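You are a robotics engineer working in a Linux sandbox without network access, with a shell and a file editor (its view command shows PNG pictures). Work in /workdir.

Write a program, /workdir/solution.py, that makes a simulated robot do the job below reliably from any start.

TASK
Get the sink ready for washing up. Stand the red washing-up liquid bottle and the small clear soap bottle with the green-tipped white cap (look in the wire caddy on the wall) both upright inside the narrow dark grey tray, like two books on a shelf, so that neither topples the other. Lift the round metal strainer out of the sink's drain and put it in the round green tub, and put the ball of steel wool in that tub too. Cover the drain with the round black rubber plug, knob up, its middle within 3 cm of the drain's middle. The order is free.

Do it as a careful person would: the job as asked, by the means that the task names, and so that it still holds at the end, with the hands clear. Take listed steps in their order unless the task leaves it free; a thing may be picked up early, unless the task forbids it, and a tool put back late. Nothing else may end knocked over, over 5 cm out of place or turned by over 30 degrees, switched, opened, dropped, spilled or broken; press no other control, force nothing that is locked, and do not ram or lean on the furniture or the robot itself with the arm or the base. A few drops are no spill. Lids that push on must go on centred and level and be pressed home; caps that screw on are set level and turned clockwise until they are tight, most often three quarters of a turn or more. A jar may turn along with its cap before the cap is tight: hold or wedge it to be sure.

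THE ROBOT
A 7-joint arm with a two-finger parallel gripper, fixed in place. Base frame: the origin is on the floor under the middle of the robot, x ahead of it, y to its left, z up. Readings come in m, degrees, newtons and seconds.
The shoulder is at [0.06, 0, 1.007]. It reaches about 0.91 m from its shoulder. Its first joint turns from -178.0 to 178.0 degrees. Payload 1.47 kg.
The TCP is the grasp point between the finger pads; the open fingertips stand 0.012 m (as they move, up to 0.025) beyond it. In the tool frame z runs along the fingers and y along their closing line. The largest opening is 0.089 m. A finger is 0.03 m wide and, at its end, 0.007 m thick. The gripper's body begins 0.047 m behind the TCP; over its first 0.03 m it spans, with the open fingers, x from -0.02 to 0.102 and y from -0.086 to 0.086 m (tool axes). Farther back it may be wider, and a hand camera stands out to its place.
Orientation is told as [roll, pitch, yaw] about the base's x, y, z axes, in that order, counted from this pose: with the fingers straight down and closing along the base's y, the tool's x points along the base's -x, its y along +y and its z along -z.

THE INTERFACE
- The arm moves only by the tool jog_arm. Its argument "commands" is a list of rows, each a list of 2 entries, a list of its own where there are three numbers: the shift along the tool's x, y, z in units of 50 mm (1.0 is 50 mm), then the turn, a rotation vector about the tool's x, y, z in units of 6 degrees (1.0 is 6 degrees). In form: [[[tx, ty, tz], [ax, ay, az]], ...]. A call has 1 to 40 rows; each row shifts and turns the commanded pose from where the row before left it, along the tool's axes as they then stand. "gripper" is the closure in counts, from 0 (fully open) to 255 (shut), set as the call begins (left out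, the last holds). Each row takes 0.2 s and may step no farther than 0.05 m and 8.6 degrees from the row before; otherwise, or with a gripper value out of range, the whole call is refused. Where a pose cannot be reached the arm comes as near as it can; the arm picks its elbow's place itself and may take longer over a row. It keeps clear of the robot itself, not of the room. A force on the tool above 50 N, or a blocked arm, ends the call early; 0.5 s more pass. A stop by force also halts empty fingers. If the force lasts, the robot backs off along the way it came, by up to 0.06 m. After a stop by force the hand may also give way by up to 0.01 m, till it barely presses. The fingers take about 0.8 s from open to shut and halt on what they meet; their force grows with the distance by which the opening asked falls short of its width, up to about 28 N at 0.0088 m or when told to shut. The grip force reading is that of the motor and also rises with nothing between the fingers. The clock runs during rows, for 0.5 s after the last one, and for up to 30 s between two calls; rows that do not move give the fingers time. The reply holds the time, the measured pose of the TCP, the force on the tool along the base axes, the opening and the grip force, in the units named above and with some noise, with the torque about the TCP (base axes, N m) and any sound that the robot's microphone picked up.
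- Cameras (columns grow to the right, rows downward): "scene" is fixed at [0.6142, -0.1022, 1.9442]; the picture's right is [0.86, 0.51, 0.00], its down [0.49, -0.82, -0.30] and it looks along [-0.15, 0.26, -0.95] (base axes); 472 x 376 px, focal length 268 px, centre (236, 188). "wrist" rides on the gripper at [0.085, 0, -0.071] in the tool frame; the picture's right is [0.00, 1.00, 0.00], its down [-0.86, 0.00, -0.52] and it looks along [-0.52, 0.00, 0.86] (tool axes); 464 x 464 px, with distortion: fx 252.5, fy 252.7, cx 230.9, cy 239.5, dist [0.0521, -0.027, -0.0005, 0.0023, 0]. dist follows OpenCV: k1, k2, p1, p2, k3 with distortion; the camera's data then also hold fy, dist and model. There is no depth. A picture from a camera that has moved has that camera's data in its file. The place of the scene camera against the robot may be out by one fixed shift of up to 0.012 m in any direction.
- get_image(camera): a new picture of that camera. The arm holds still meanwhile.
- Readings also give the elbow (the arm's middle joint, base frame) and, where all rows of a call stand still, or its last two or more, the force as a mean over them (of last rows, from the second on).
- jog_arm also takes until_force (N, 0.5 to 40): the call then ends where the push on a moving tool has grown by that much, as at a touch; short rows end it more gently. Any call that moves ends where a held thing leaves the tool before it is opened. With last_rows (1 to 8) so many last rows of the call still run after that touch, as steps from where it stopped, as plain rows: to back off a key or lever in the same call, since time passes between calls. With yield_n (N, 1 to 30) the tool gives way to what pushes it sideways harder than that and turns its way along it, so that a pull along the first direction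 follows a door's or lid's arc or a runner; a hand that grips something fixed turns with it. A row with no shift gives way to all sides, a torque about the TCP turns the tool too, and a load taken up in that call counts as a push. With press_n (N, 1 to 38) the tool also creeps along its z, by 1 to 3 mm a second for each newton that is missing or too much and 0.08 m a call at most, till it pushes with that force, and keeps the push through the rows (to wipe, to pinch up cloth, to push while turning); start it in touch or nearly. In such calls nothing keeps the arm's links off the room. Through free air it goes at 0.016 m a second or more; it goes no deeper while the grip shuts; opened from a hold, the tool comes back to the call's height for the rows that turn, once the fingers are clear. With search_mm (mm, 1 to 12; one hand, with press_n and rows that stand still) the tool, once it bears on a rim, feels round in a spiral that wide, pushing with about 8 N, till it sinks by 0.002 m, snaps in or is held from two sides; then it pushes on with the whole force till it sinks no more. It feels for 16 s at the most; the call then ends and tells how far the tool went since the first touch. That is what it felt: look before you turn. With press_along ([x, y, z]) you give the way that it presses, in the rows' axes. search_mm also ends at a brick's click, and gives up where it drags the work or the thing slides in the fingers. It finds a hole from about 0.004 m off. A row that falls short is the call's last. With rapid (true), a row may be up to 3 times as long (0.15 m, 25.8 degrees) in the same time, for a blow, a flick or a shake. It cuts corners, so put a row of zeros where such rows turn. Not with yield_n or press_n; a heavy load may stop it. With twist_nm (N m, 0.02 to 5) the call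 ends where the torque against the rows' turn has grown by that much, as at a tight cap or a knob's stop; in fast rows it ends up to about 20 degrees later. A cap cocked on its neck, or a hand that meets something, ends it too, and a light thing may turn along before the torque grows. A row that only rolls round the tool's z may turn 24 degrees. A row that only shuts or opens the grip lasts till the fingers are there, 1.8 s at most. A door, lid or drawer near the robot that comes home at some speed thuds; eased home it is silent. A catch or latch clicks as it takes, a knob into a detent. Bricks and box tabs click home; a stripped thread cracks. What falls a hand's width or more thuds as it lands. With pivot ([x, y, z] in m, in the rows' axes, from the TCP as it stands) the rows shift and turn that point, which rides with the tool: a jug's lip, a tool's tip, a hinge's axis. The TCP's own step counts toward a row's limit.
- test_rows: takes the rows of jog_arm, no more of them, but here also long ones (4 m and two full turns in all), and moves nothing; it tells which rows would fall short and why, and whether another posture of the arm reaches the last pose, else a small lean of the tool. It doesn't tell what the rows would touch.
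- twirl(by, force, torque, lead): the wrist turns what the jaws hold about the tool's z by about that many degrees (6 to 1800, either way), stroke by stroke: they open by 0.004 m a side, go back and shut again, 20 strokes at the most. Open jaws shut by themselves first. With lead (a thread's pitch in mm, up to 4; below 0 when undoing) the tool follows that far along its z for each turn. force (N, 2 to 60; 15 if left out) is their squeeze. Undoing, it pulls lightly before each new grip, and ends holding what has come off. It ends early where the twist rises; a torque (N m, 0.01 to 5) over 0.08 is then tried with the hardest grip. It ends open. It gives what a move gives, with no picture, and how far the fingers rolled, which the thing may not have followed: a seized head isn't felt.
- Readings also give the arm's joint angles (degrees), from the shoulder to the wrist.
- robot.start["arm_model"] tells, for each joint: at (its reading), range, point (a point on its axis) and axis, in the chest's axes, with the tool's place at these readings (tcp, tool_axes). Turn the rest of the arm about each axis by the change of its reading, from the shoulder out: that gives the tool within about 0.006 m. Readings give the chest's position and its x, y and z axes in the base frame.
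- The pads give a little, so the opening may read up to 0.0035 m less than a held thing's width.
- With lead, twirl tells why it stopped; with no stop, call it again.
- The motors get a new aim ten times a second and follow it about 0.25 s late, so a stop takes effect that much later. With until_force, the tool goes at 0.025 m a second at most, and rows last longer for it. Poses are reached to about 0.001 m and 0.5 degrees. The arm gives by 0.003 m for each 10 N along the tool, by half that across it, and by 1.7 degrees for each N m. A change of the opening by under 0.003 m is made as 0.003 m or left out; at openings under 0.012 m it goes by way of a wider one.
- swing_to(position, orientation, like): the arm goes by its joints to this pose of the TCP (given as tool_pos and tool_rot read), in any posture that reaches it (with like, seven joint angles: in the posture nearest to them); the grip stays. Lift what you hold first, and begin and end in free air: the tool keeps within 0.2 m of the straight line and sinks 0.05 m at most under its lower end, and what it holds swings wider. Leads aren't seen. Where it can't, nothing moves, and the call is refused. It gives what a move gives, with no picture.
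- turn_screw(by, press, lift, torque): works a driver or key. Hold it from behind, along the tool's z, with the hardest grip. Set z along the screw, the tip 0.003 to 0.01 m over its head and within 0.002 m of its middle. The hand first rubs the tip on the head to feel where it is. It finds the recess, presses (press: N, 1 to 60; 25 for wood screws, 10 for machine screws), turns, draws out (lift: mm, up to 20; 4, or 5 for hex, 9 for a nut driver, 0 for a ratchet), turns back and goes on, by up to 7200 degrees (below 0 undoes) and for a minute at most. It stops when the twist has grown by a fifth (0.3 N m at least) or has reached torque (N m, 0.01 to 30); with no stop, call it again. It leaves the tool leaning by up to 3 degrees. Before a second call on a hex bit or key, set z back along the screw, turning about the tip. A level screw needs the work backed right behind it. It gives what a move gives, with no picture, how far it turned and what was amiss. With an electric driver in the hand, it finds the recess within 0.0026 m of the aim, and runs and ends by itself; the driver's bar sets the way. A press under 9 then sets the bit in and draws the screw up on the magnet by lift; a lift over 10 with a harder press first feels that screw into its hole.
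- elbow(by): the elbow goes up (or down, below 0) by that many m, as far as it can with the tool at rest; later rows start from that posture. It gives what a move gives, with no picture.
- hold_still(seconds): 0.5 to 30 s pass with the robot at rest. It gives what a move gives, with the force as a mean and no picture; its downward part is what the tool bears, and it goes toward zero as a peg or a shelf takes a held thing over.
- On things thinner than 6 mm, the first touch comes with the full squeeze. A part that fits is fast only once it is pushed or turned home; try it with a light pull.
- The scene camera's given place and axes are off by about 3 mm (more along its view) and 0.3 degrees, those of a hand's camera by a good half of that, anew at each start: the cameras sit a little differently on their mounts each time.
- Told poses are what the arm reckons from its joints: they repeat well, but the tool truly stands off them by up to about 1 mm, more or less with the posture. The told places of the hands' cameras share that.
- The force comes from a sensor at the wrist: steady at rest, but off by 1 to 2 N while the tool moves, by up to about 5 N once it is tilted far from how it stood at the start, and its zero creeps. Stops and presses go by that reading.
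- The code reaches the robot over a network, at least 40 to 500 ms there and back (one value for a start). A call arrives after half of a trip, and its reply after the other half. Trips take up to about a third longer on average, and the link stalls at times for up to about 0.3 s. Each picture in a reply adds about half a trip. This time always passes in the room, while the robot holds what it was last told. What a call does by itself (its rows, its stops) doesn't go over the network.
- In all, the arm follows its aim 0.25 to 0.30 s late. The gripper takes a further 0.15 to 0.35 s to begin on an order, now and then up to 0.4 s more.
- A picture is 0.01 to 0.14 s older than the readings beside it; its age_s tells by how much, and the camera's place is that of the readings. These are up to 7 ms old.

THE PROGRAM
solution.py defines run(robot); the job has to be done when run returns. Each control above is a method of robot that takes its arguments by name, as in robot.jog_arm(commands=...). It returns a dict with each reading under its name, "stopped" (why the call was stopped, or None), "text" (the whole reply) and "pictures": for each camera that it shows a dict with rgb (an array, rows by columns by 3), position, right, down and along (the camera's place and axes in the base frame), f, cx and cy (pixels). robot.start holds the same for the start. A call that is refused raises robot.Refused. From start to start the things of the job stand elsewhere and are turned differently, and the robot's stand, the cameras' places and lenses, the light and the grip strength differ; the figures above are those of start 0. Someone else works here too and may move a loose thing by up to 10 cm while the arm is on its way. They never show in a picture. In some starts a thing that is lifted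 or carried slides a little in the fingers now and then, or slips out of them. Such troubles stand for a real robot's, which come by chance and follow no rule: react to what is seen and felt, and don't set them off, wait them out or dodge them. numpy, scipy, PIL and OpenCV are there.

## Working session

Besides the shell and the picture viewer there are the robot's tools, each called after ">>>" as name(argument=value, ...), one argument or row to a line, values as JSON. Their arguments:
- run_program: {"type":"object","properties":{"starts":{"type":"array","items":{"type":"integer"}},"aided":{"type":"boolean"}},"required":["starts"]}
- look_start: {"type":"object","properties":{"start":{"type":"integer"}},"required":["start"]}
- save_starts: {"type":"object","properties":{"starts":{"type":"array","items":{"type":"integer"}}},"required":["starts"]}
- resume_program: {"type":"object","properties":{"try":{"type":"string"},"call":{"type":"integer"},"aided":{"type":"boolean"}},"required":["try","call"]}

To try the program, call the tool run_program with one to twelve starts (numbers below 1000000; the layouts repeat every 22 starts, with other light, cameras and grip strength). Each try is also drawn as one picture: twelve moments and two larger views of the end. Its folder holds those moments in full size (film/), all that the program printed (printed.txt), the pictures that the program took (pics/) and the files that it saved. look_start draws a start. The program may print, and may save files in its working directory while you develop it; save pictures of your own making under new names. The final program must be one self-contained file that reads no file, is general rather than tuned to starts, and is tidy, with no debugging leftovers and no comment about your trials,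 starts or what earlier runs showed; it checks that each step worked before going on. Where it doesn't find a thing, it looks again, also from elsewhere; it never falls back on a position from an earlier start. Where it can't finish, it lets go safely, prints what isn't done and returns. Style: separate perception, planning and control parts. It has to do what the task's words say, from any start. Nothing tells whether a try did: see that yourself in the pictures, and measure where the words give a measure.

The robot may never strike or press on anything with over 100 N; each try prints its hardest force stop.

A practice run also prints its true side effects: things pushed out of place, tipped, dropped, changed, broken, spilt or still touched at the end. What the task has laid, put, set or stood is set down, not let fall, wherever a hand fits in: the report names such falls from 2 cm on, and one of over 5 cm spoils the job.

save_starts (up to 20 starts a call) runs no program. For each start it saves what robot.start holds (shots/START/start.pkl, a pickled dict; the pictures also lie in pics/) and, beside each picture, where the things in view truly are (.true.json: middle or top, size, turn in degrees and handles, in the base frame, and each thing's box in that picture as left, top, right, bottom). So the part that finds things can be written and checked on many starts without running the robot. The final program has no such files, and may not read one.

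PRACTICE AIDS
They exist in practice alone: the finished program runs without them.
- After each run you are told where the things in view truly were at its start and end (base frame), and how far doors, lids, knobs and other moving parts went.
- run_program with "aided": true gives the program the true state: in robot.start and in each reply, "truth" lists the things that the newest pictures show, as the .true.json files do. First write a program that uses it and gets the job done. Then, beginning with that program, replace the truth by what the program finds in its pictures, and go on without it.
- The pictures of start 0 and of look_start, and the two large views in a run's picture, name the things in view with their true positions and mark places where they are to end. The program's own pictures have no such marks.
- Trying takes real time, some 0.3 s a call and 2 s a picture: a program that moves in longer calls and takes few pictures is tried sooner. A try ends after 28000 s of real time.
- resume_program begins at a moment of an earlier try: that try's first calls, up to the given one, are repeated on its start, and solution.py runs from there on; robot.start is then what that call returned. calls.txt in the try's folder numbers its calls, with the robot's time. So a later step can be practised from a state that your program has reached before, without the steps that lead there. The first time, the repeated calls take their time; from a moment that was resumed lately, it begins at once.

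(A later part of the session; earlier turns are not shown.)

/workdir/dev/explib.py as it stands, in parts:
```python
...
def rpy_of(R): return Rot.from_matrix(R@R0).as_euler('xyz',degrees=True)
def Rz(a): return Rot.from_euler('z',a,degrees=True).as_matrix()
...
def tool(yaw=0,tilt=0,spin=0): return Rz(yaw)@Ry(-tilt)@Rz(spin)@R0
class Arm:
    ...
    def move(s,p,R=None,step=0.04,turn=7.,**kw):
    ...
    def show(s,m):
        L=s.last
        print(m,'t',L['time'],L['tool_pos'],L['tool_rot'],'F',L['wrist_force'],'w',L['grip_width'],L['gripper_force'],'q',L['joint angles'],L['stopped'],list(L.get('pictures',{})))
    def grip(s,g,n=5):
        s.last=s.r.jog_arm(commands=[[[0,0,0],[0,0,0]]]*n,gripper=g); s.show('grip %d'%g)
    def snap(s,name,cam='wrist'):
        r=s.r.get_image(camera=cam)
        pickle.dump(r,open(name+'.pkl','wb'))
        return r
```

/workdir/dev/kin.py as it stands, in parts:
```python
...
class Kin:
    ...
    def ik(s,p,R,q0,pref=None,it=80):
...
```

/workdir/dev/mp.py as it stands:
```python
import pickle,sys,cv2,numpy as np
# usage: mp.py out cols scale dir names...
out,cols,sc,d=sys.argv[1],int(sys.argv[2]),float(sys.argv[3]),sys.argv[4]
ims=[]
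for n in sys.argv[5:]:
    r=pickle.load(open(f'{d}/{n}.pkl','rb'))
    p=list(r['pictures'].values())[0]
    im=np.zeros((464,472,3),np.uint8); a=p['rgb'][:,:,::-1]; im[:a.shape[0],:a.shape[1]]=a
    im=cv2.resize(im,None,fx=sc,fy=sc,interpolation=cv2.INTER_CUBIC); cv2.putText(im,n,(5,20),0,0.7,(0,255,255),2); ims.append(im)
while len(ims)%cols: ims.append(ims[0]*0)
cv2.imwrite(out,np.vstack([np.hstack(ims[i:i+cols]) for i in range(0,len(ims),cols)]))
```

```bash
cd /workdir; cat dev/explib.py dev/kin.py > solution.py; cat >> solution.py <<'E'
def run(robot):
    a=Arm(robot); k=Kin(robot.start)
    T={t['name']:np.array(t.get('centre',t.get('top'))) for t in robot.start['truth']}
    D=T['drain strainer']*[1,1,0]
    pref=lambda q:np.array([0,0,-q[2],0,0,0,0])
    def swing(p,R):
        q,e=k.ik(np.array(p),R,np.radians([0,0,0,100,0,70,0]),pref)
        a.last=robot.swing_to(position=list(p),orientation=rpy_of(R).tolist(),like=np.degrees(q).tolist()); a.show('swing %s'%np.degrees(q).round(1))
    def look(name,target,dist,az,tilt,**kw):
        R=tool(az,tilt,180); al=R@np.array([-0.52,0,0.86]); al/=np.linalg.norm(al)
        p=np.array(target)-al*dist-R@np.array([0.085,0,-0.071])
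        a.move(p,R,**kw); a.snap(name)
    swing([0.4,-0.05,1.2],tool(0,15,180)); a.snap('s0','scene'); a.snap('w0')
    look('sinkA',D+[-0.05,0,0.82],0.42,0,31)
    look('sinkB',D+[0,0,0.65],0.35,0,20)
    look('sinkC',D+[0,0,0.63],0.17,0,15)
    look('sinkD',D+[0,0,0.63],0.17,60,15)
    look('sinkE',D+[0,0,0.63],0.17,-60,0)
    look('sinkB2',D+[0,0,0.65],0.5,0,25)
    S=T['dish soap bottle']*[1,1,0]+[0,0,1.04]
    a.move(S+[-0.2,0,0.05],tool(0,60,180)); a.snap('soapA')
    a.move(S+[-0.12,0,0.06],tool(0,50,180)); a.snap('soapB')
    a.move(S+[-0.05,0,0.06],tool(0,45,180),until_force=5); a.snap('soapC'); a.snap('soapCs','scene')
    a.move(S+[-0.05,-0.02,0.06],tool(22,45,180),until_force=5); a.snap('soapD')
    a.move(S+[-0.12,0,0.0],tool(0,80,180)); a.snap('soapE')
    a.move(S+[-0.2,0.1,0.02],tool(-25,85,180)); a.snap('soapF')
    a.move(S+[-0.25,-0.1,0.1],tool(0,90,180)); a.snap('wallA')
    a.move(S+[-0.3,-0.2,0.1],tool(-20,60,180)); a.snap('wallB')
    look('counterA',D+[-0.12,-0.45,0.82],0.42,-45,31)
    look('counterB',D+[-0.15,-0.58,0.82],0.36,-55,35)
    look('trayA',T['door tray']+[0,0,0.078],0.22,-40,31)
    look('trayB',T['door tray']+[0,0,0.078],0.22,-90,31)
    look('trayC',T['door tray']+[0,0,0.05],0.25,0,10)
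    Rb=T['washing-up liquid bottle']
    look('redA',Rb+[0,0,0.1],0.2,-60,31)
    look('redB',Rb+[0,0,0.05],0.25,-122,65)
    look('redC',Rb+[0,0,0.05],0.25,-32,65)
    look('tubA',T['small plastic tub'],0.32,-70,45)
    look('woolA',T['steel scourer'],0.22,-55,40)
E
```

```text
(no output)
```

>>> run_program(
  starts=[3],
  aided=true,
)

```text
start 3: the program ran to its end; ended at 84 s after 52 calls; force stops 0; side effects: none; picture: runs/004_start3/film.png
truly, at the start (base frame, m): washing-up liquid bottle middle [0.28, -0.569, 0.921], turned -32.0 degrees; door tray top [0.51, -0.423, 0.824], turned -93.0 degrees; dish soap bottle middle [0.757, 0.039, 0.995], turned 1.0 degrees; drain strainer middle [0.547, -0.003, 0.629], turned -90.0 degrees; small plastic tub middle [0.291, -0.721, 0.852], turned 0.0 degrees; steel scourer middle [0.476, -0.702, 0.835], turned 0.0 degrees; sink plug middle [0.28, -0.402, 0.835], turned 80.0 degrees; plug hole top [0.547, -0.003, 0.654], turned -90.0 degrees; cap of the red washing-up liquid bottle middle [0.28, -0.569, 1.018], turned -32.0 degrees
truly, at the end (base frame, m): washing-up liquid bottle middle [0.28, -0.569, 0.921], turned -32.0 degrees; door tray top [0.51, -0.423, 0.824], turned -93.0 degrees; dish soap bottle middle [0.757, 0.039, 0.995], turned 1.0 degrees; drain strainer middle [0.547, -0.003, 0.629], turned -90.0 degrees; small plastic tub middle [0.291, -0.721, 0.852], turned 0.0 degrees; steel scourer middle [0.476, -0.702, 0.835], turned 0.0 degrees; sink plug middle [0.28, -0.402, 0.835], turned 80.0 degrees; plug hole top [0.547, -0.003, 0.654], turned -90.0 degrees; bottle brush middle [0.38, -0.9, 0.852], turned 0.0 degrees; storage tray middle [0.51, -0.423,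 0.861], turned -93.0 degrees; top drawer of the right unit middle [0.437, -0.75, 0.702], slid to 0.0 (shut 0.0, open 0.455); colander middle [0.65, -0.81, 0.882], turned -90.0 degrees; wire utensil holder middle [0.672, -0.472, 0.935], turned -90.0 degrees
truly, parts that move: mixer lever turns from 0 (shut) to 24 (open) degrees: -0 at the start, -0 to -0 on the way, -0 at the end; hot-cold swing of the mixer lever turns from 41 (shut) to -41 (open) degrees: 41 at the start, 41 to 41 on the way, 41 at the end; swivel spout turns from 41 (shut) to 0 (open) degrees: 41 at the start, 41 to 41 on the way, 41 at the end; filter tap knob turns from 0 (shut) to 90 (open) degrees: -0 at the start, -0 to -0 on the way, -0 at the end; top drawer of the right unit slides from 0 (shut) to 455 (open) mm: 0 at the start, 0 to 0 on the way, 0 at the end
.3] t 36.1 [0.7064, 0.0192, 1.1003] [0.0, 44.8, -157.9] F [-0.2, 0.1, 0.2] w 0.0888 0.1 q [-19.4, 6.4, 19.1, 105.9, 29.8, 29.3, -44.3] None []
move err [ 0.3 -1.3 -0.6] t 40.7 [0.6373, 0.0377, 1.0394] [0.7, 79.8, -179.5] F [-1.0, -0.1, -0.5] w 0.0888 0.0 q [-50.0, 23.9, 66.1, 142.0, 19.9, -59.3, -30.4] None []
move err [-0.3  0.9  0.6] t 43.2 [0.5567, 0.1399, 1.0606] [-1.8, 85.0, 153.3] F [-1.0, 0.1, -0.8] w 0.0888 0.1 q [-1.8, 31.3, 52.4, 124.9, 63.7, -93.9, -40.4] None []
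move err [0.1 1.  0.5] t 47.0 [0.5071, -0.06, 1.1405] [-129.4, 90.0, 50.5] F [-1.4, -0.1, -0.9] w 0.0888 0.1 q [-28.3, -19.1, 5.7, 163.4, -27.2, -58.4, 17.2] None []
move err [ 0.2 -0.6 -0.3] t 49.7 [0.4572, -0.1616, 1.1397] [-0.1, 60.1, 160.0] F [-0.1, 0.5, 0.1] w 0.0888 0.1 q [1.6, -48.1, -26.3, 152.7, -51.2, 15.7, 34.8] None []
move err [-0.5 -0.8  0.6] t 52.7 [0.4017, -0.429, 1.136] [-0.1, 30.8, 135.1] F [0.5, -0.1, 0.0] w 0.0888 0.0 q [20.7, -22.8, -62.2, 109.8, -25.6, 51.4, 10.6] None []
move err [-0.2  0.8 -0.1] t 55.3 [0.3664, -0.5388, 1.0722] [0.3, 34.9, 125.2] F [0.2, 0.0, 0.3] w 0.0888 0.1 q [45.3, -17.0, -100.4, 108.6, -24.2, 34.6, 10.0] None []
move err [ 0.1 -0.8 -0.4] t 57.9 [0.4828, -0.4009, 1.017] [0.1, 31.4, 139.9] F [0.4, -0.1, 0.4] w 0.0888 0.0 q [51.5, -13.1, -92.5, 119.6, -22.3, 29.7, 11.9] None []
move err [0.7 0.4 0.1] t 61.0 [0.5107, -0.3869, 1.0175] [0.1, 31.0, 90.0] F [-0.4, -0.6, -0.2] w 0.0888 0.0 q [96.4, -18.4, -121.2, 101.7, -50.0, 62.3, 83.9] None []
move err [0.2 0.8 0.2] t 65.6 [0.5291, -0.4222, 1.0227] [-0.1, 10.1, -179.9] F [0.3, -0.3, 0.1] w 0.0888 0.1 q [91.6, -46.2, -106.5, 73.9, -40.0, 80.4, -21.7] None []
move err [-0.3  0.2 -0.3] t 69.3 [0.2618, -0.5379, 1.1161] [-0.3, 31.1, 119.8] F [0.1, -0.2, 0.0] w 0.0888 0.1 q [17.4, -25.7, -75.5, 107.5, -30.2, 49.6, 10.2] None []
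move err [-0.5 -0.6  0.1] t 72.9 [0.3382, -0.4756, 1.0717] [0.3, 65.0, 58.0] F [-2.4, -1.7, -1.5] w 0.0888 0.0 q [-5.7, 7.0, -34.4, 111.9, -66.7, 70.7, 112.1] None []
move err [ 0.7 -0.3  0.4] t 77.2 [0.1867, -0.5106, 1.072] [0.3, 65.0, 148.6] F [-0.2, 0.4, -0.2] w 0.0888 0.0 q [21.8, -35.5, -107.5, 103.3, -140.7, -39.6, 86.7] None []
move err [-3.9  4.6  0.5] t 80.4 [0.2575, -0.6352, 1.0529] [-0.9, 45.9, 111.2] F [-0.2, -0.5, -0.1] w 0.0888 0.0 q [101.7, -30.5, -175.0, 64.9, -175.4, -39.2, 171.0] None []
move err [-117.1   14.6   66.1] t 82.7 [0.3283, -0.6437, 1.0095] [-1.3, 43.9, 116.9] F [0.0, 0.1, 0.1] w 0.0888 0.1 q [107.5, -42.0, -174.7, 52.9, -176.2, -41.8, 170.8] None []
```

```bash
cd /workdir; head -12 runs/004_start3/printed.txt | cut -c1-220; python3 dev/mp.py view/a.png 3 1 runs/004_start3 sinkA sinkC sinkE soapA soapB soapC soapD soapE soapF;python3 dev/mp.py view/b.png 3 1 runs/004_start3 wallA counterA counterB trayA trayB redA redB redC tubA
```

```text
swing [-1.010e+01 -3.310e+01 -1.000e-01  1.127e+02  2.600e+00  8.560e+01
 -1.000e+01] t 3.3 [0.3998, -0.0497, 1.2] [0.4, 14.9, 179.9] F [0.3, 0.2, 0.3] w 0.0888 0.1 q [-9.9, -33.1, 0.0, 112.7, 2.2, 85.6, -9.6] None []
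move err [-0.3  0.1  0.6] t 6.1 [0.4616, -0.0029, 1.136] [-0.2, 30.9, 179.8] F [0.7, 0.7, 0.8] w 0.0888 0.0 q [-7.8, -38.3, 5.2, 134.4, 6.1, 52.9, -5.1] None []
move err [1.5 2.2 0. ] t 9.1 [0.5606, -0.0008, 0.8976] [-0.4, 20.4, -180.0] F [0.6, 0.3, 0.6] w 0.0888 0.0 q [-8.8, 0.1, 8.6, 136.8, 1.1, 22.7, -1.2] None []
move err [-1.1 -0.5  0.1] t 11.7 [0.5295, -0.0035, 0.7028] [0.3, 14.9, -179.8] F [0.5, -0.1, 0.4] w 0.0888 0.0 q [-1.7, 28.2, -0.4, 139.5, -9.2, -2.7, 7.1] None []
move err [ 0.2 -0.4  0.4] t 15.0 [0.539, -0.0176, 0.7031] [0.1, 15.0, -119.8] F [0.0, -0.1, 0.2] w 0.0888 0.1 q [-48.5, 39.1, 37.7, 129.5, -29.3, 16.5, -50.4] None []
move err [-0.7  0.3 -0.7] t 20.2 [0.5478, -0.0053, 0.7038] [0.3, 0.0, 119.6] F [-0.3, -0.4, 0.0] w 0.0888 0.1 q [0.2, 31.6, -0.7, 123.5, 0.5, 25.2, 59.5] None []
move err [-0.1 -2.1  1.3] t 23.8 [0.5535, -0.0051, 1.0481] [-0.1, 25.1, -179.7] F [0.1, 0.3, 0.7] w 0.0888 0.1 q [1.5, -15.0, -2.1, 128.3, -0.1, 41.7, -0.9] None []
move err [-0.3 -0.3 -0.1] t 26.4 [0.5567, 0.0387, 1.0899] [-0.7, 60.0, 179.1] F [-0.6, 0.2, -0.4] w 0.0888 0.0 q [-9.8, -24.9, 13.0, 151.6, -6.9, -7.3, 13.0] None []
move err [ 0.4  0.1 -0.9] t 28.6 [0.6374, 0.0391, 1.0991] [0.1, 49.9, -179.8] F [-0.4, 0.2, 0.2] w 0.0888 0.1 q [-8.8, -9.2, 12.1, 129.0, -6.7, 10.3, 10.0] None []
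move err [0. 0. 0.] t 33.0 [0.707, 0.039, 1.1] [0.1, 45.3, -179.9] F [0.0, 0.2, 0.1] w 0.0888 0.2 q [-9.0, 4.9, 12.8, 110.1, -10.2, 20.2, 11.4] None []
move err [-0.6  0.2  0.3] t 36.1 [0.7064, 0.0192, 1.1003] [0.0, 44.8, -157.9] F [-0.2, 0.1, 0.2] w 0.0888 0.1 q [-19.4, 6.4, 19.1, 105.9, 29.8, 29.3, -44.3] None []
```

View /workdir/view/a.png

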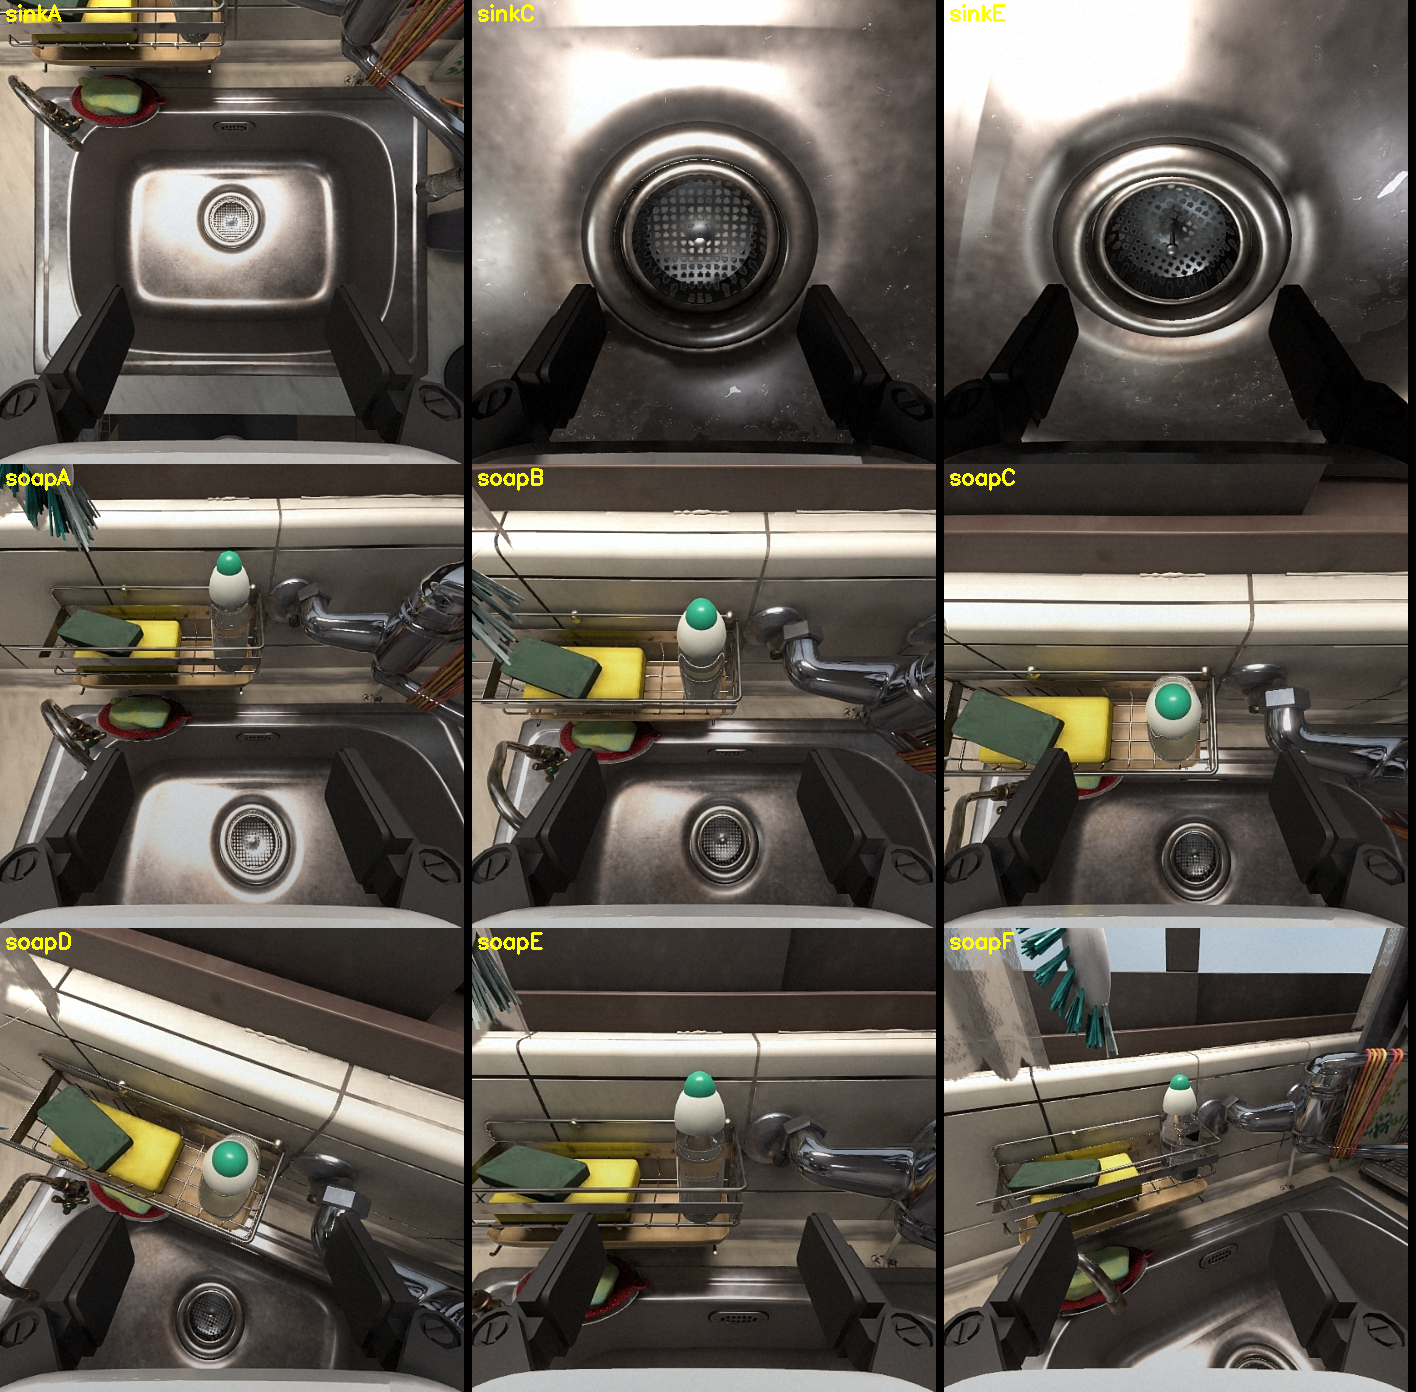

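View /workdir/view/b.png

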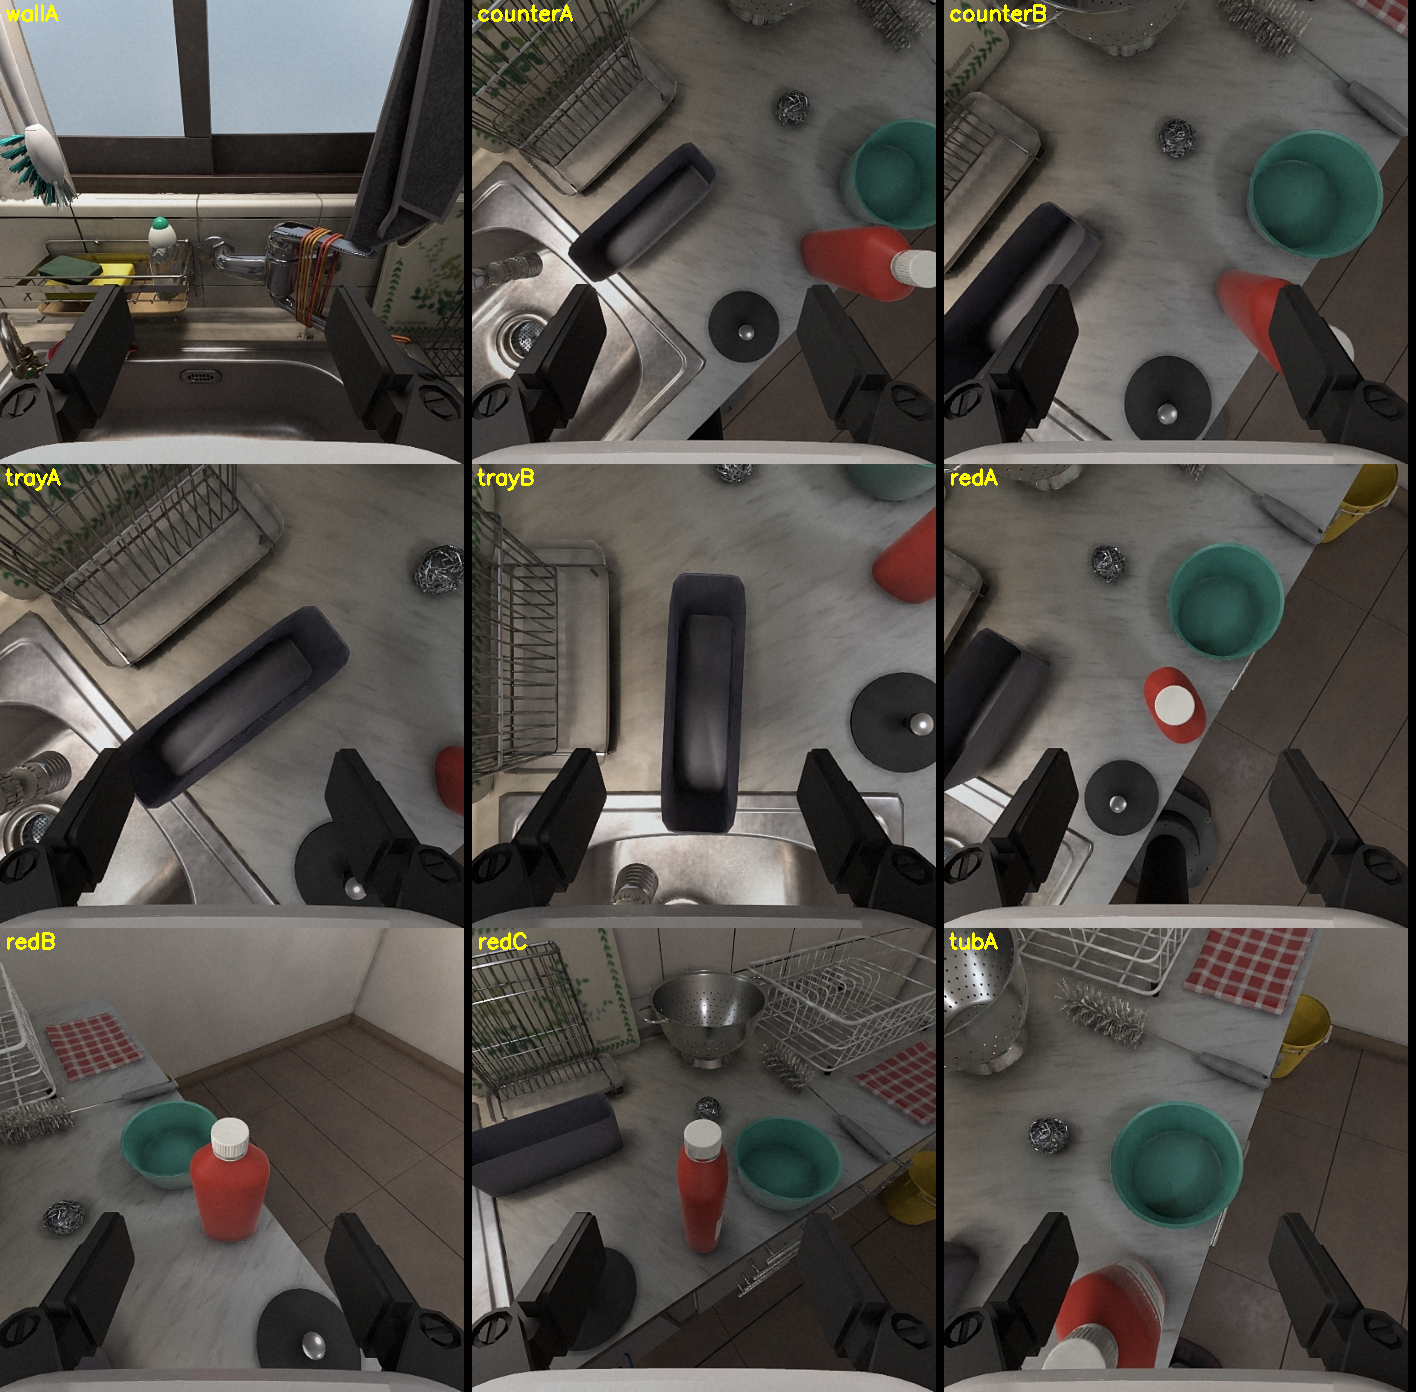

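```bash
cd /workdir; cat > dev/cam.py <<'E'
import numpy as np, cv2, pickle
class View:
    def __init__(s,p):
        s.rgb=p['rgb']; s.o=np.array(p['position'],float)
        M=np.array([p['right'],p['down'],p['along']],float); u,_,v=np.linalg.svd(M); s.M=u@v
        s.f=np.array([p['f'],p.get('fy',p['f'])]); s.c=np.array([p['cx'],p['cy']]); s.d=np.array(p.get('dist',np.zeros(5)),float)
    def project(s,P):
        q=(np.asarray(P,float)-s.o)@s.M.T; z=np.maximum(q[...,2],1e-3); x=q[...,0]/z; y=q[...,1]/z
        k1,k2,p1,p2,k3=s.d; r=np.minimum(x*x+y*y,2.5); g=1+r*(k1+r*(k2+r*k3))
        return np.stack([x*g+2*p1*x*y+p2*(r+2*x*x),y*g+p1*(r+2*y*y)+2*p2*x*y],-1)*s.f+s.c
    def rays(s,uv):
        K=np.array([[s.f[0],0,s.c[0]],[0,s.f[1],s.c[1]],[0,0,1]])
        n=cv2.undistortPoints(np.asarray(uv,float).reshape(-1,1,2),K,s.d).reshape(-1,2)
        return np.c_[n,np.ones(len(n))]@s.M
    def onz(s,uv,z):
        r=s.rays(uv); return s.o+r*((z-s.o[2])/r[:,2])[:,None]
def load(path): 
    r=pickle.load(open(path,'rb')); return View(list(r['pictures'].values())[0])
def plane(v,o,a,b,ra,rb,res,grid=0.01,gain=1.0):
    A,B=np.meshgrid(np.arange(ra[0],ra[1],res),np.arange(rb[1],rb[0],-res))
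    P=np.array(o)+A[...,None]*np.array(a)+B[...,None]*np.array(b)
    uv=v.project(P).astype(np.float32)
    im=cv2.remap(v.rgb[:,:,::-1],uv[...,0],uv[...,1],cv2.INTER_CUBIC)
    im=(255*(im/255.)**(1/gain)).astype(np.uint8); ov=im.copy()
    for k in range(int(np.ceil(ra[0]/grid)),int(ra[1]/grid)+1):
        x=int(round((k*grid-ra[0])/res)); cv2.line(ov,(x,0),(x,im.shape[0]),(0,255,255),1); cv2.putText(im,'%d'%round(k*grid*1000),(x+1,10),0,0.33,(0,255,0),1);cv2.putText(ov,'%d'%round(k*grid*1000),(x+1,10),0,0.33,(0,255,0),1)
    for k in range(int(np.ceil(rb[0]/grid)),int(rb[1]/grid)+1):
        y=int(round((rb[1]-k*grid)/res)); cv2.line(ov,(0,y),(im.shape[1],y),(0,255,255),1); cv2.putText(im,'%d'%round(k*grid*1000),(0,y-1),0,0.33,(0,255,0),1); cv2.putText(ov,'%d'%round(k*grid*1000),(0,y-1),0,0.33,(0,255,0),1)
    return cv2.addWeighted(im,0.75,ov,0.25,0)
def tile(ims,cols):
    h=max(i.shape[0] for i in ims); w=max(i.shape[1] for i in ims)
    ims=[cv2.copyMakeBorder(i,0,h-i.shape[0],0,w-i.shape[1],0) for i in ims]
    while len(ims)%cols: ims.append(ims[0]*0)
    return np.vstack([np.hstack(ims[i:i+cols]) for i in range(0,len(ims),cols)])
def tri(obs):
    A=np.zeros((3,3));b=np.zeros(3)
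    for v,uv in obs:
        r=v.rays([uv])[0]; r/=np.linalg.norm(r); Pm=np.eye(3)-np.outer(r,r); A+=Pm; b+=Pm@v.o
    X=np.linalg.solve(A,b); return X,[np.round(v.project(X)-uv,1) for v,uv in obs]
E
cat > dev/t2.py <<'E'
import sys; sys.path.insert(0,'dev')
from cam import *
L=lambda n:load(f'runs/004_start3/{n}.pkl')
D=np.array([0.547,-0.003,0])
a=plane(L('sinkA'),D+[0,0,0.823],[0,-1,0],[1,0,0],(-0.38,0.38),(-0.36,0.25),0.001,0.05,1.3)
b=plane(L('sinkC'),D+[0,0,0.642],[0,-1,0],[1,0,0],(-0.09,0.09),(-0.076,0.076),0.00025,0.01,1.5)
t=np.radians(-93); e=np.array([np.cos(t),np.sin(t),0]); n=np.array([-e[1],e[0],0])
c=plane(L('trayB'),[0.51,-0.423,0.902],e,n,(-0.125,0.125),(-0.05,0.05),0.00033,0.01,1.8)
d=plane(L('trayB'),[0.51,-0.423,0.824],e,n,(-0.125,0.125),(-0.05,0.05),0.00033,0.01,1.8)
cv2.imwrite('view/a.png',np.vstack([tile([a,b],2)[:,:1500],tile([c,d],2)[:,:1500]]))
E
python3 dev/t2.py
```

```text
(no output)
```

View /workdir/view/a.png

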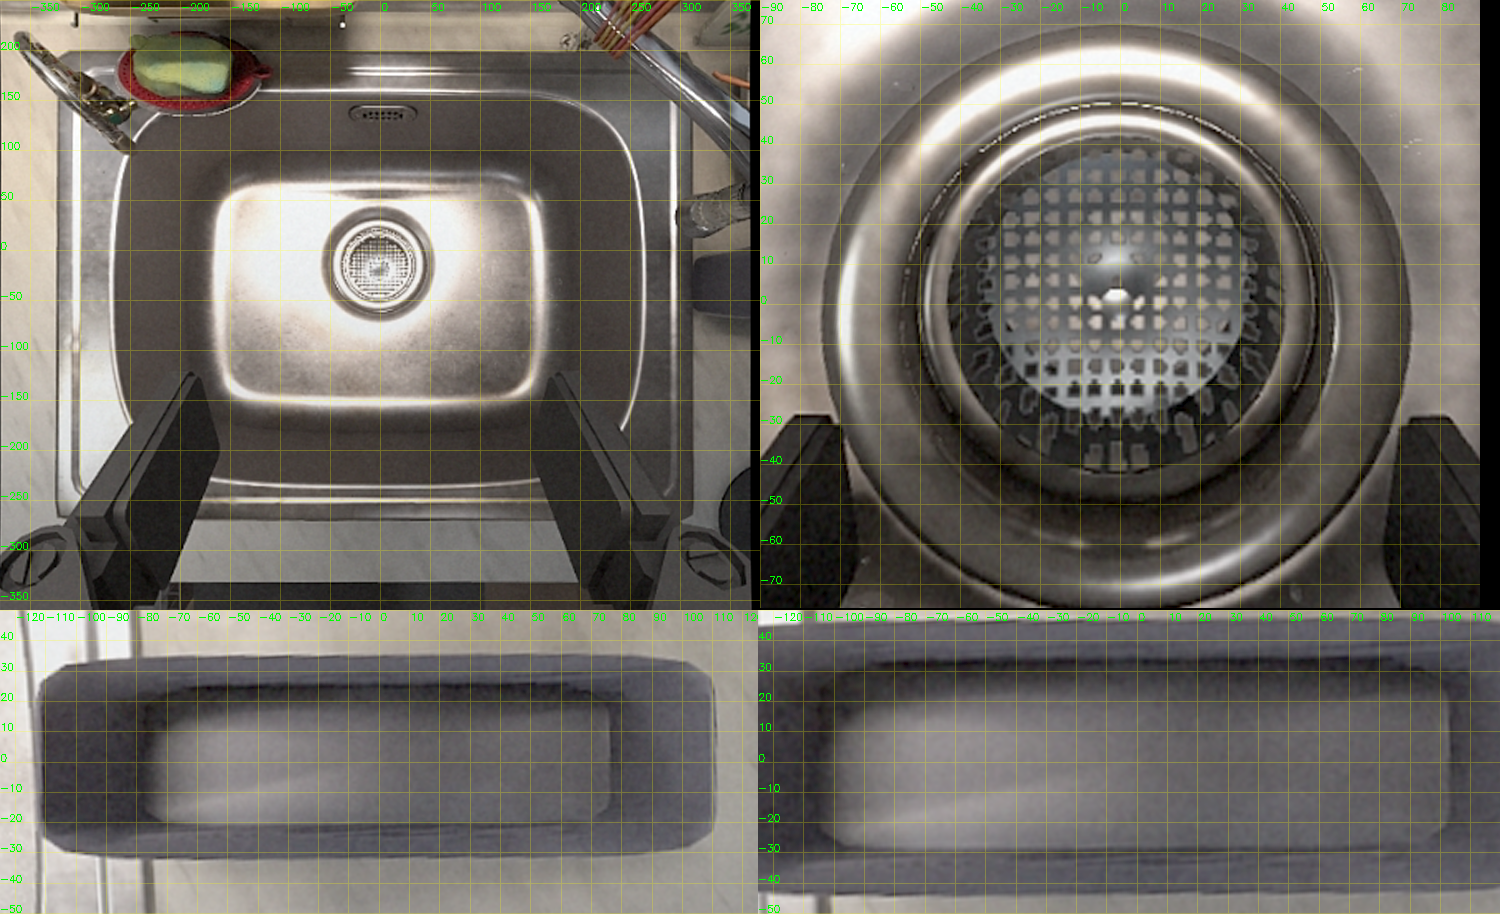

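```bash
cd /workdir; cat > dev/t2.py <<'E'
import sys; sys.path.insert(0,'dev')
from cam import *
L=lambda n:load(f'runs/004_start3/{n}.pkl')
L1=lambda n:load(f'runs/003_start1/{n}.pkl')
D=np.array([0.547,-0.003,0]); D1=np.array([0.597,0.047,0])
o=lambda im,col,row,uv:(L(im),np.array(uv,float)-[472*col,464*row])
print('front rail corner',tri([o('soapA',0,1,(261,650)),o('soapB',1,1,(740,702)),o('soapC',2,1,(1216,773)),o('soapD',0,2,(249,1241)),o('soapE',1,2,(744,1190))])[0]-D)
print('back rail corner',tri([o('soapA',0,1,(254,587)),o('soapB',1,1,(731,615)),o('soapC',2,1,(1210,671)),o('soapD',0,2,(278,1142)),o('soapE',1,2,(729,1122))])[0]-D)
print('sill joint',tri([o('soapA',0,1,(279,549)),o('soapB',1,1,(763,575)),o('soapC',2,1,(1240,646)),o('soapE',1,2,(755,1085))])[0]-D)
print('sill top',tri([o('soapA',0,1,(282,503)),o('soapB',1,1,(768,516)),o('soapC',2,1,(1250,577)),o('soapD',0,2,(353,1067)),o('soapE',1,2,(758,1036))])[0]-D)
print('green',tri([o('soapA',0,1,(229,563)),o('soapB',1,1,(701,613)),o('soapC',2,1,(1173,701)),o('soapD',0,2,(229,1158)),o('soapE',1,2,(699,1084)),o('soapF',2,2,(1180,1083))]))
print('brush tip',tri([o('soapA',0,1,(85,548)),o('soapB',1,1,(509,664)),o('soapF',2,2,(1113,1053))])[0]-D)
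a=plane(L1('soap2'),[0.795,0.1,0],[0,-1,0],[0,0,1],(-0.06,0.06),(0.93,1.085),0.00033,0.01,1.3)
b=plane(L('soapE'),[0.757,0.039,0],[0,-1,0],[0,0,1],(-0.06,0.06),(0.93,1.085),0.00033,0.01,1.3)
c=plane(L('soapC'),[0.757,0.039,1.01],[0,-1,0],[1,0,0],(-0.06,0.06),(-0.077,0.077),0.00033,0.01,1.3)
d=plane(L('soapD'),[0.757,0.039,1.01],[0,-1,0],[1,0,0],(-0.06,0.06),(-0.077,0.077),0.00033,0.01,1.3)
t=np.radians(-32); e=np.array([np.cos(t),np.sin(t),0]); n=np.array([-e[1],e[0],0])
E=plane(L('redB'),[0.28,-0.569,0],e,[0,0,1],(-0.06,0.06),(0.80,1.04),0.0005,0.02,1.5)
F=plane(L('redC'),[0.28,-0.569,0],n,[0,0,1],(-0.06,0.06),(0.80,1.04),0.0005,0.02,1.5)
G=plane(L('redA'),[0.28,-0.569,0.97],e,n,(-0.06,0.06),(-0.077,0.077),0.00033,0.01,1.5)
H=plane(L('counterB'),[0.291,-0.721,0.827],e,n,(-0.09,0.09),(-0.1,0.1),0.0005,0.01,1.5)
cv2.imwrite('view/a.png',tile([a,b,c,d,E,F,G,H],4))
E
python3 dev/t2.py
```

```text
front rail corner [0.16624532 0.00951666 0.9980042 ]
back rail corner [0.25108801 0.01452891 1.00644042]
sill joint [ 0.25747234 -0.00677579  1.04296575]
sill top [ 0.28889116 -0.00781307  1.07116921]
green (array([0.75640138, 0.04023362, 1.06140211]), [array([-0.2, -0.1]), array([-0. ,  0.4]), array([-0.4, -0.1]), array([ 0.1, -0.7]), array([0.1, 0.8]), array([ 0.4, -0.5])])
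brush tip [0.1440801  0.12673385 1.11134858]
```

View /workdir/view/a.png

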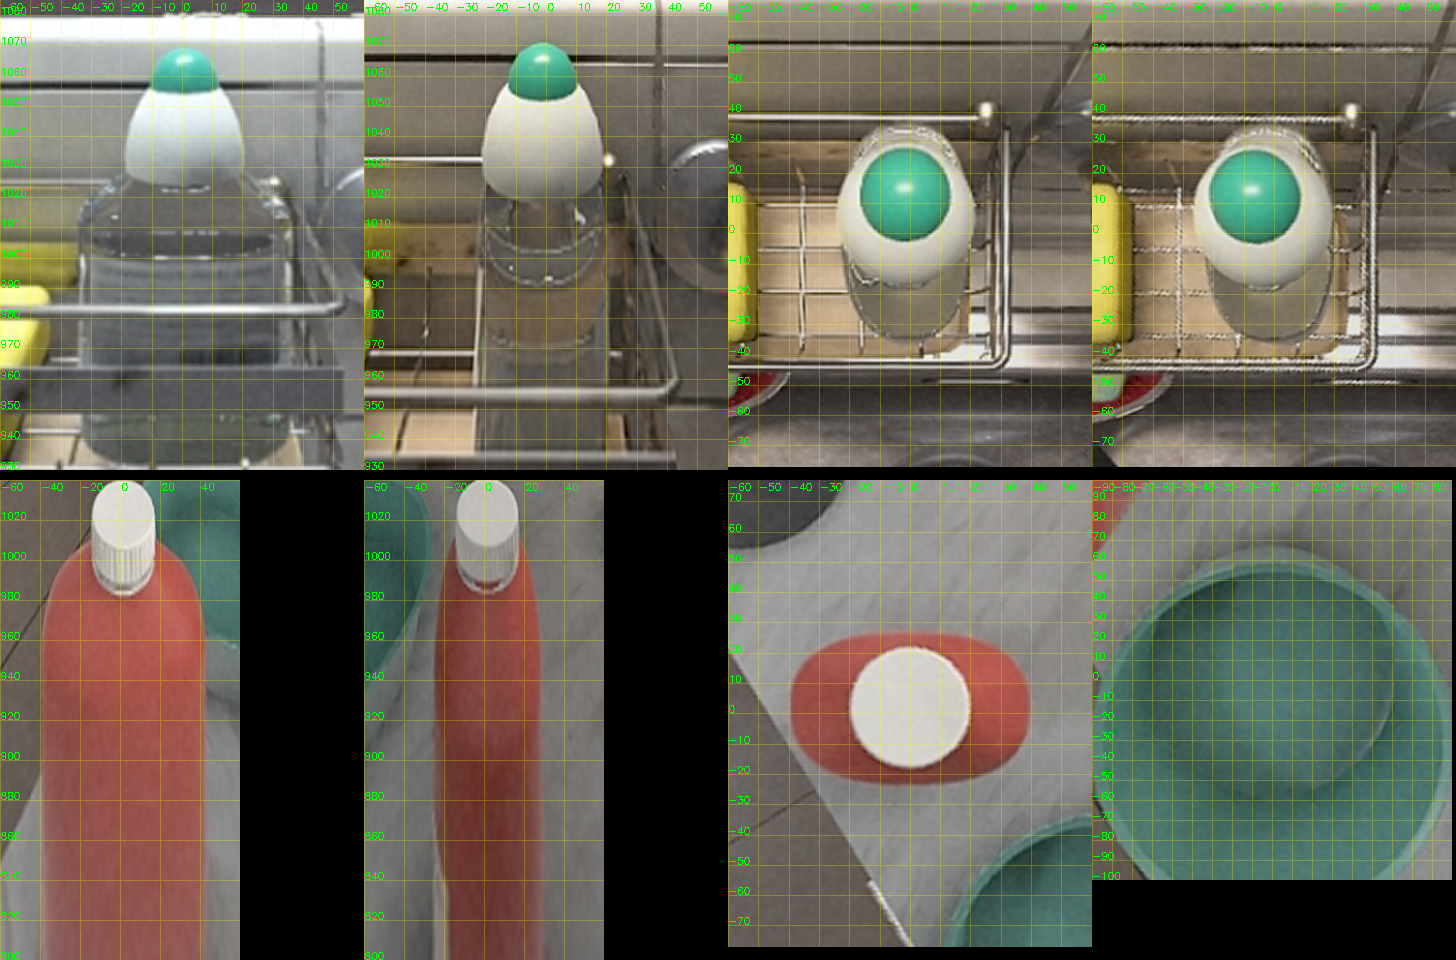

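```bash
cd /workdir; cat dev/explib.py dev/kin.py > solution.py; cat >> solution.py <<'E'
np.set_printoptions(suppress=True,precision=4)
def run(robot):
    a=Arm(robot); k=Kin(robot.start)
    T={t['name']:np.array(t.get('centre',t.get('top'))) for t in robot.start['truth']}
    Y={t['name']:t.get('yaw') for t in robot.start['truth']}
    def show(m):
        L=a.last; print(m[:28],L['tool_pos'],'F',L['wrist_force'],'w',L['grip_width'],L['gripper_force'],(L['stopped'] or '')[:60])
    a.show=lambda m:None
    D=T['drain strainer']*[1,1,0]; Z=np.array([0,0,1.])
    pref=lambda q:np.array([0,0,-q[2],0,-0.2*q[4],0,-0.2*q[6]])
    def swing(p,R):
        p=np.array(p)
        q,e=k.ik(p,R,np.radians([np.degrees(np.arctan2(p[1],p[0])),0,0,100,0,70,0]),pref)
        assert e<0.002,(p,e)
        a.last=robot.swing_to(position=list(p),orientation=rpy_of(R).tolist(),like=np.degrees(q).tolist())
    def truth(n):
        r=a.snap(n); print('   ',[(t['name'][:12],t.get('centre'),t.get('yaw'),t.get('tilt')) for t in r['truth'] if t['name'] in names])
    def weigh(m): a.last=robot.hold_still(seconds=0.6); show(m)
    swing([0.4,-0.05,1.15],tool(0,0,180))
    V=tool(-30,0,180); P=np.array([0.3,-0.25,0.87])
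    swing(P+0.1*Z,V); a.move(P,V)
    for g in (0,80,140,200,255):
        a.grip(g); a.move(P-0.018*Z,V); a.move(P-0.045*Z,V,step=0.001,until_force=3); show('touch %d'%g); weigh('  rest'); a.move(P,V)
    # strainer
    names=['drain strainer']
    a.grip(170); R=tool(0,25,180); zt=R[:,2]
    swing(P+0.15*Z,V); swing(D+[0,0,0.95],R)
    tip=D+[0.004,0,0.628]; G=tip-0.024*zt
    swing(G+0.08*Z,R); weigh('over'); a.move(G+0.02*Z,R); a.move(G,R,step=0.002,until_force=3); show('down'); a.grip(255,6); show('shut'); truth('st1')
    a.move(G+0.08*Z,R,step=0.01); weigh('lifted'); truth('st2')
    swing(G+0.33*Z,R); tub=T['small plastic tub']*[1,1,0]; R2=tool(-65,25,180)
    swing([0.5,-0.3,1.07],tool(-35,25,180))
    G2=tub+Rz(-65)@(G-D)+[0.008,-0.015,0.827-0.616]
    swing(G2+[0.12,0.12,0.12],R2); truth('st3'); a.move(G2+0.1*Z,R2); truth('st4'); a.move(G2+0.015*Z,R2,step=0.02); a.move(G2-0.015*Z,R2,step=0.0015,until_force=3); show('set'); a.grip(170); truth('st5')
    a.move(G2+0.1*Z,R2); truth('st6')
    # wool
    names=['steel scourer','drain strainer']
    W=T['steel scourer']; R=tool(-50,30,180); G=W*[1,1,0]+0.832*Z-0.02*R[:,2]+0.008*Rz(-50)[:,0]
    a.grip(40); swing(G+0.1*Z-0.02*Rz(-50)[:,0],R); truth('w1'); a.move(G+0.02*Z,R); a.move(G,R,step=0.002,until_force=3); show('down')
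    for g in (110,130,160,255): a.grip(g); show('shut %d'%g)
    truth('w2'); a.move(G+0.1*Z-0.02*Rz(-50)[:,0],R,step=0.02); weigh('lifted'); truth('w3')
    R2=tool(-65,30,180); G2=tub+Rz(-15)@(G-W*[1,1,0])+[-0.016,0.034,0.007]
    a.move(G2+0.09*Z,R2); truth('w4'); a.move(G2+0.04*Z,R2,step=0.02); a.move(G2,R2,step=0.002,until_force=3); show('set'); a.grip(90); truth('w5'); a.move(G2+0.1*Z,R2); truth('w6')
    swing(G2+[0.08,0.15,0.2],R2); swing([0.45,-0.35,1.08],tool(-45,10,180))
    # plug
    names=['sink plug']
    Pl=T['sink plug']*[1,1,0]; R=tool(-45,0,180); G=Pl+(0.834+0.024)*Z
    a.grip(120); swing(G+0.2*Z,R); a.move(G+0.06*Z,R); truth('p1'); a.move(G+0.02*Z,R); a.move(G,R,step=0.002,until_force=3); show('down'); a.grip(255,6); show('shut'); truth('p2')
    a.move(G+0.12*Z,R,step=0.02); weigh('lifted'); truth('p3'); R2=tool(0,0,180); G2=D+(0.654+0.038)*Z
    swing(D+[-0.05,0,0.98],R2); swing(G2+0.08*Z,R2); truth('p4'); a.move(G2+0.012*Z,R2,step=0.02); a.move(G2-0.025*Z,R2,step=0.0015,until_force=3); show('set'); a.grip(120); truth('p5'); a.move(G2+0.1*Z,R2); truth('p6')
    swing(D+[0,0,1.05],tool(0,25,180))
    # soap
    names=['dish soap bottle','soap bottle cap']
    S=T['dish soap bottle']*[1,1,0]; R=tool(0,45,180); G=S+[0,0,1.052]
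    a.grip(70); swing(G-0.12*R[:,2],R); truth('s1'); a.move(G-0.05*R[:,2],R); truth('s2'); a.move(G,R,step=0.004,until_force=3); show('down'); truth('s3')
    for g in (150,170,255): a.grip(g); show('shut %d'%g)
    truth('s4'); a.move(G+0.07*Z,R,step=0.005,until_force=6); weigh('lifted'); truth('s5'); a.move(G+[-0.12,0,0.07],R,step=0.02); truth('s6')
    Tr=T['door tray']; ty=Y['door tray']-90; e=Rz(ty)[:,1]; R2=tool(ty,45,180); G2=Tr+0.045*e+(1.052-0.943)*Z
    swing(G+[-0.25,-0.1,0.07],R); swing(G2+0.2*Z,R2); a.move(G2+0.1*Z,R2); truth('s7'); a.move(G2+0.012*Z,R2,step=0.005,until_force=3); show('in'); a.move(G2-0.01*Z,R2,step=0.0015,until_force=3); show('set'); a.grip(90); truth('s8'); a.move(G2+0.08*Z,R2); truth('s9')
    # red
    names=['washing-up liquid bottle','dish soap bottle']
    B=T['washing-up liquid bottle']*[1,1,0]; dy=(Y['door tray']-Y['washing-up liquid bottle']+90)%180-90
    az=-40-dy*0.7; R=tool(az,25,180); G=B+[0,0,1.031]
    a.move(G2+0.2*Z,R2); a.grip(70); swing(G+0.08*Z,R); truth('r1'); a.move(G,R,step=0.004,until_force=3); show('down'); a.grip(255,6); show('shut'); truth('r2')
    a.move(G+0.1*Z,R,step=0.01); weigh('lifted'); truth('r3'); R2=tool(az+dy,25,180); G2=Tr-0.045*e+(1.031-0.82)*Z
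    a.move(G2+0.1*Z,R2,step=0.02,turn=4); truth('r4'); a.move(G2+0.012*Z,R2,step=0.005,until_force=3); show('in'); a.move(G2-0.01*Z,R2,step=0.0015,until_force=3); show('set'); a.grip(70); truth('r5'); a.move(G2+0.08*Z,R2); truth('r6')
E
```

```text
(no output)
```

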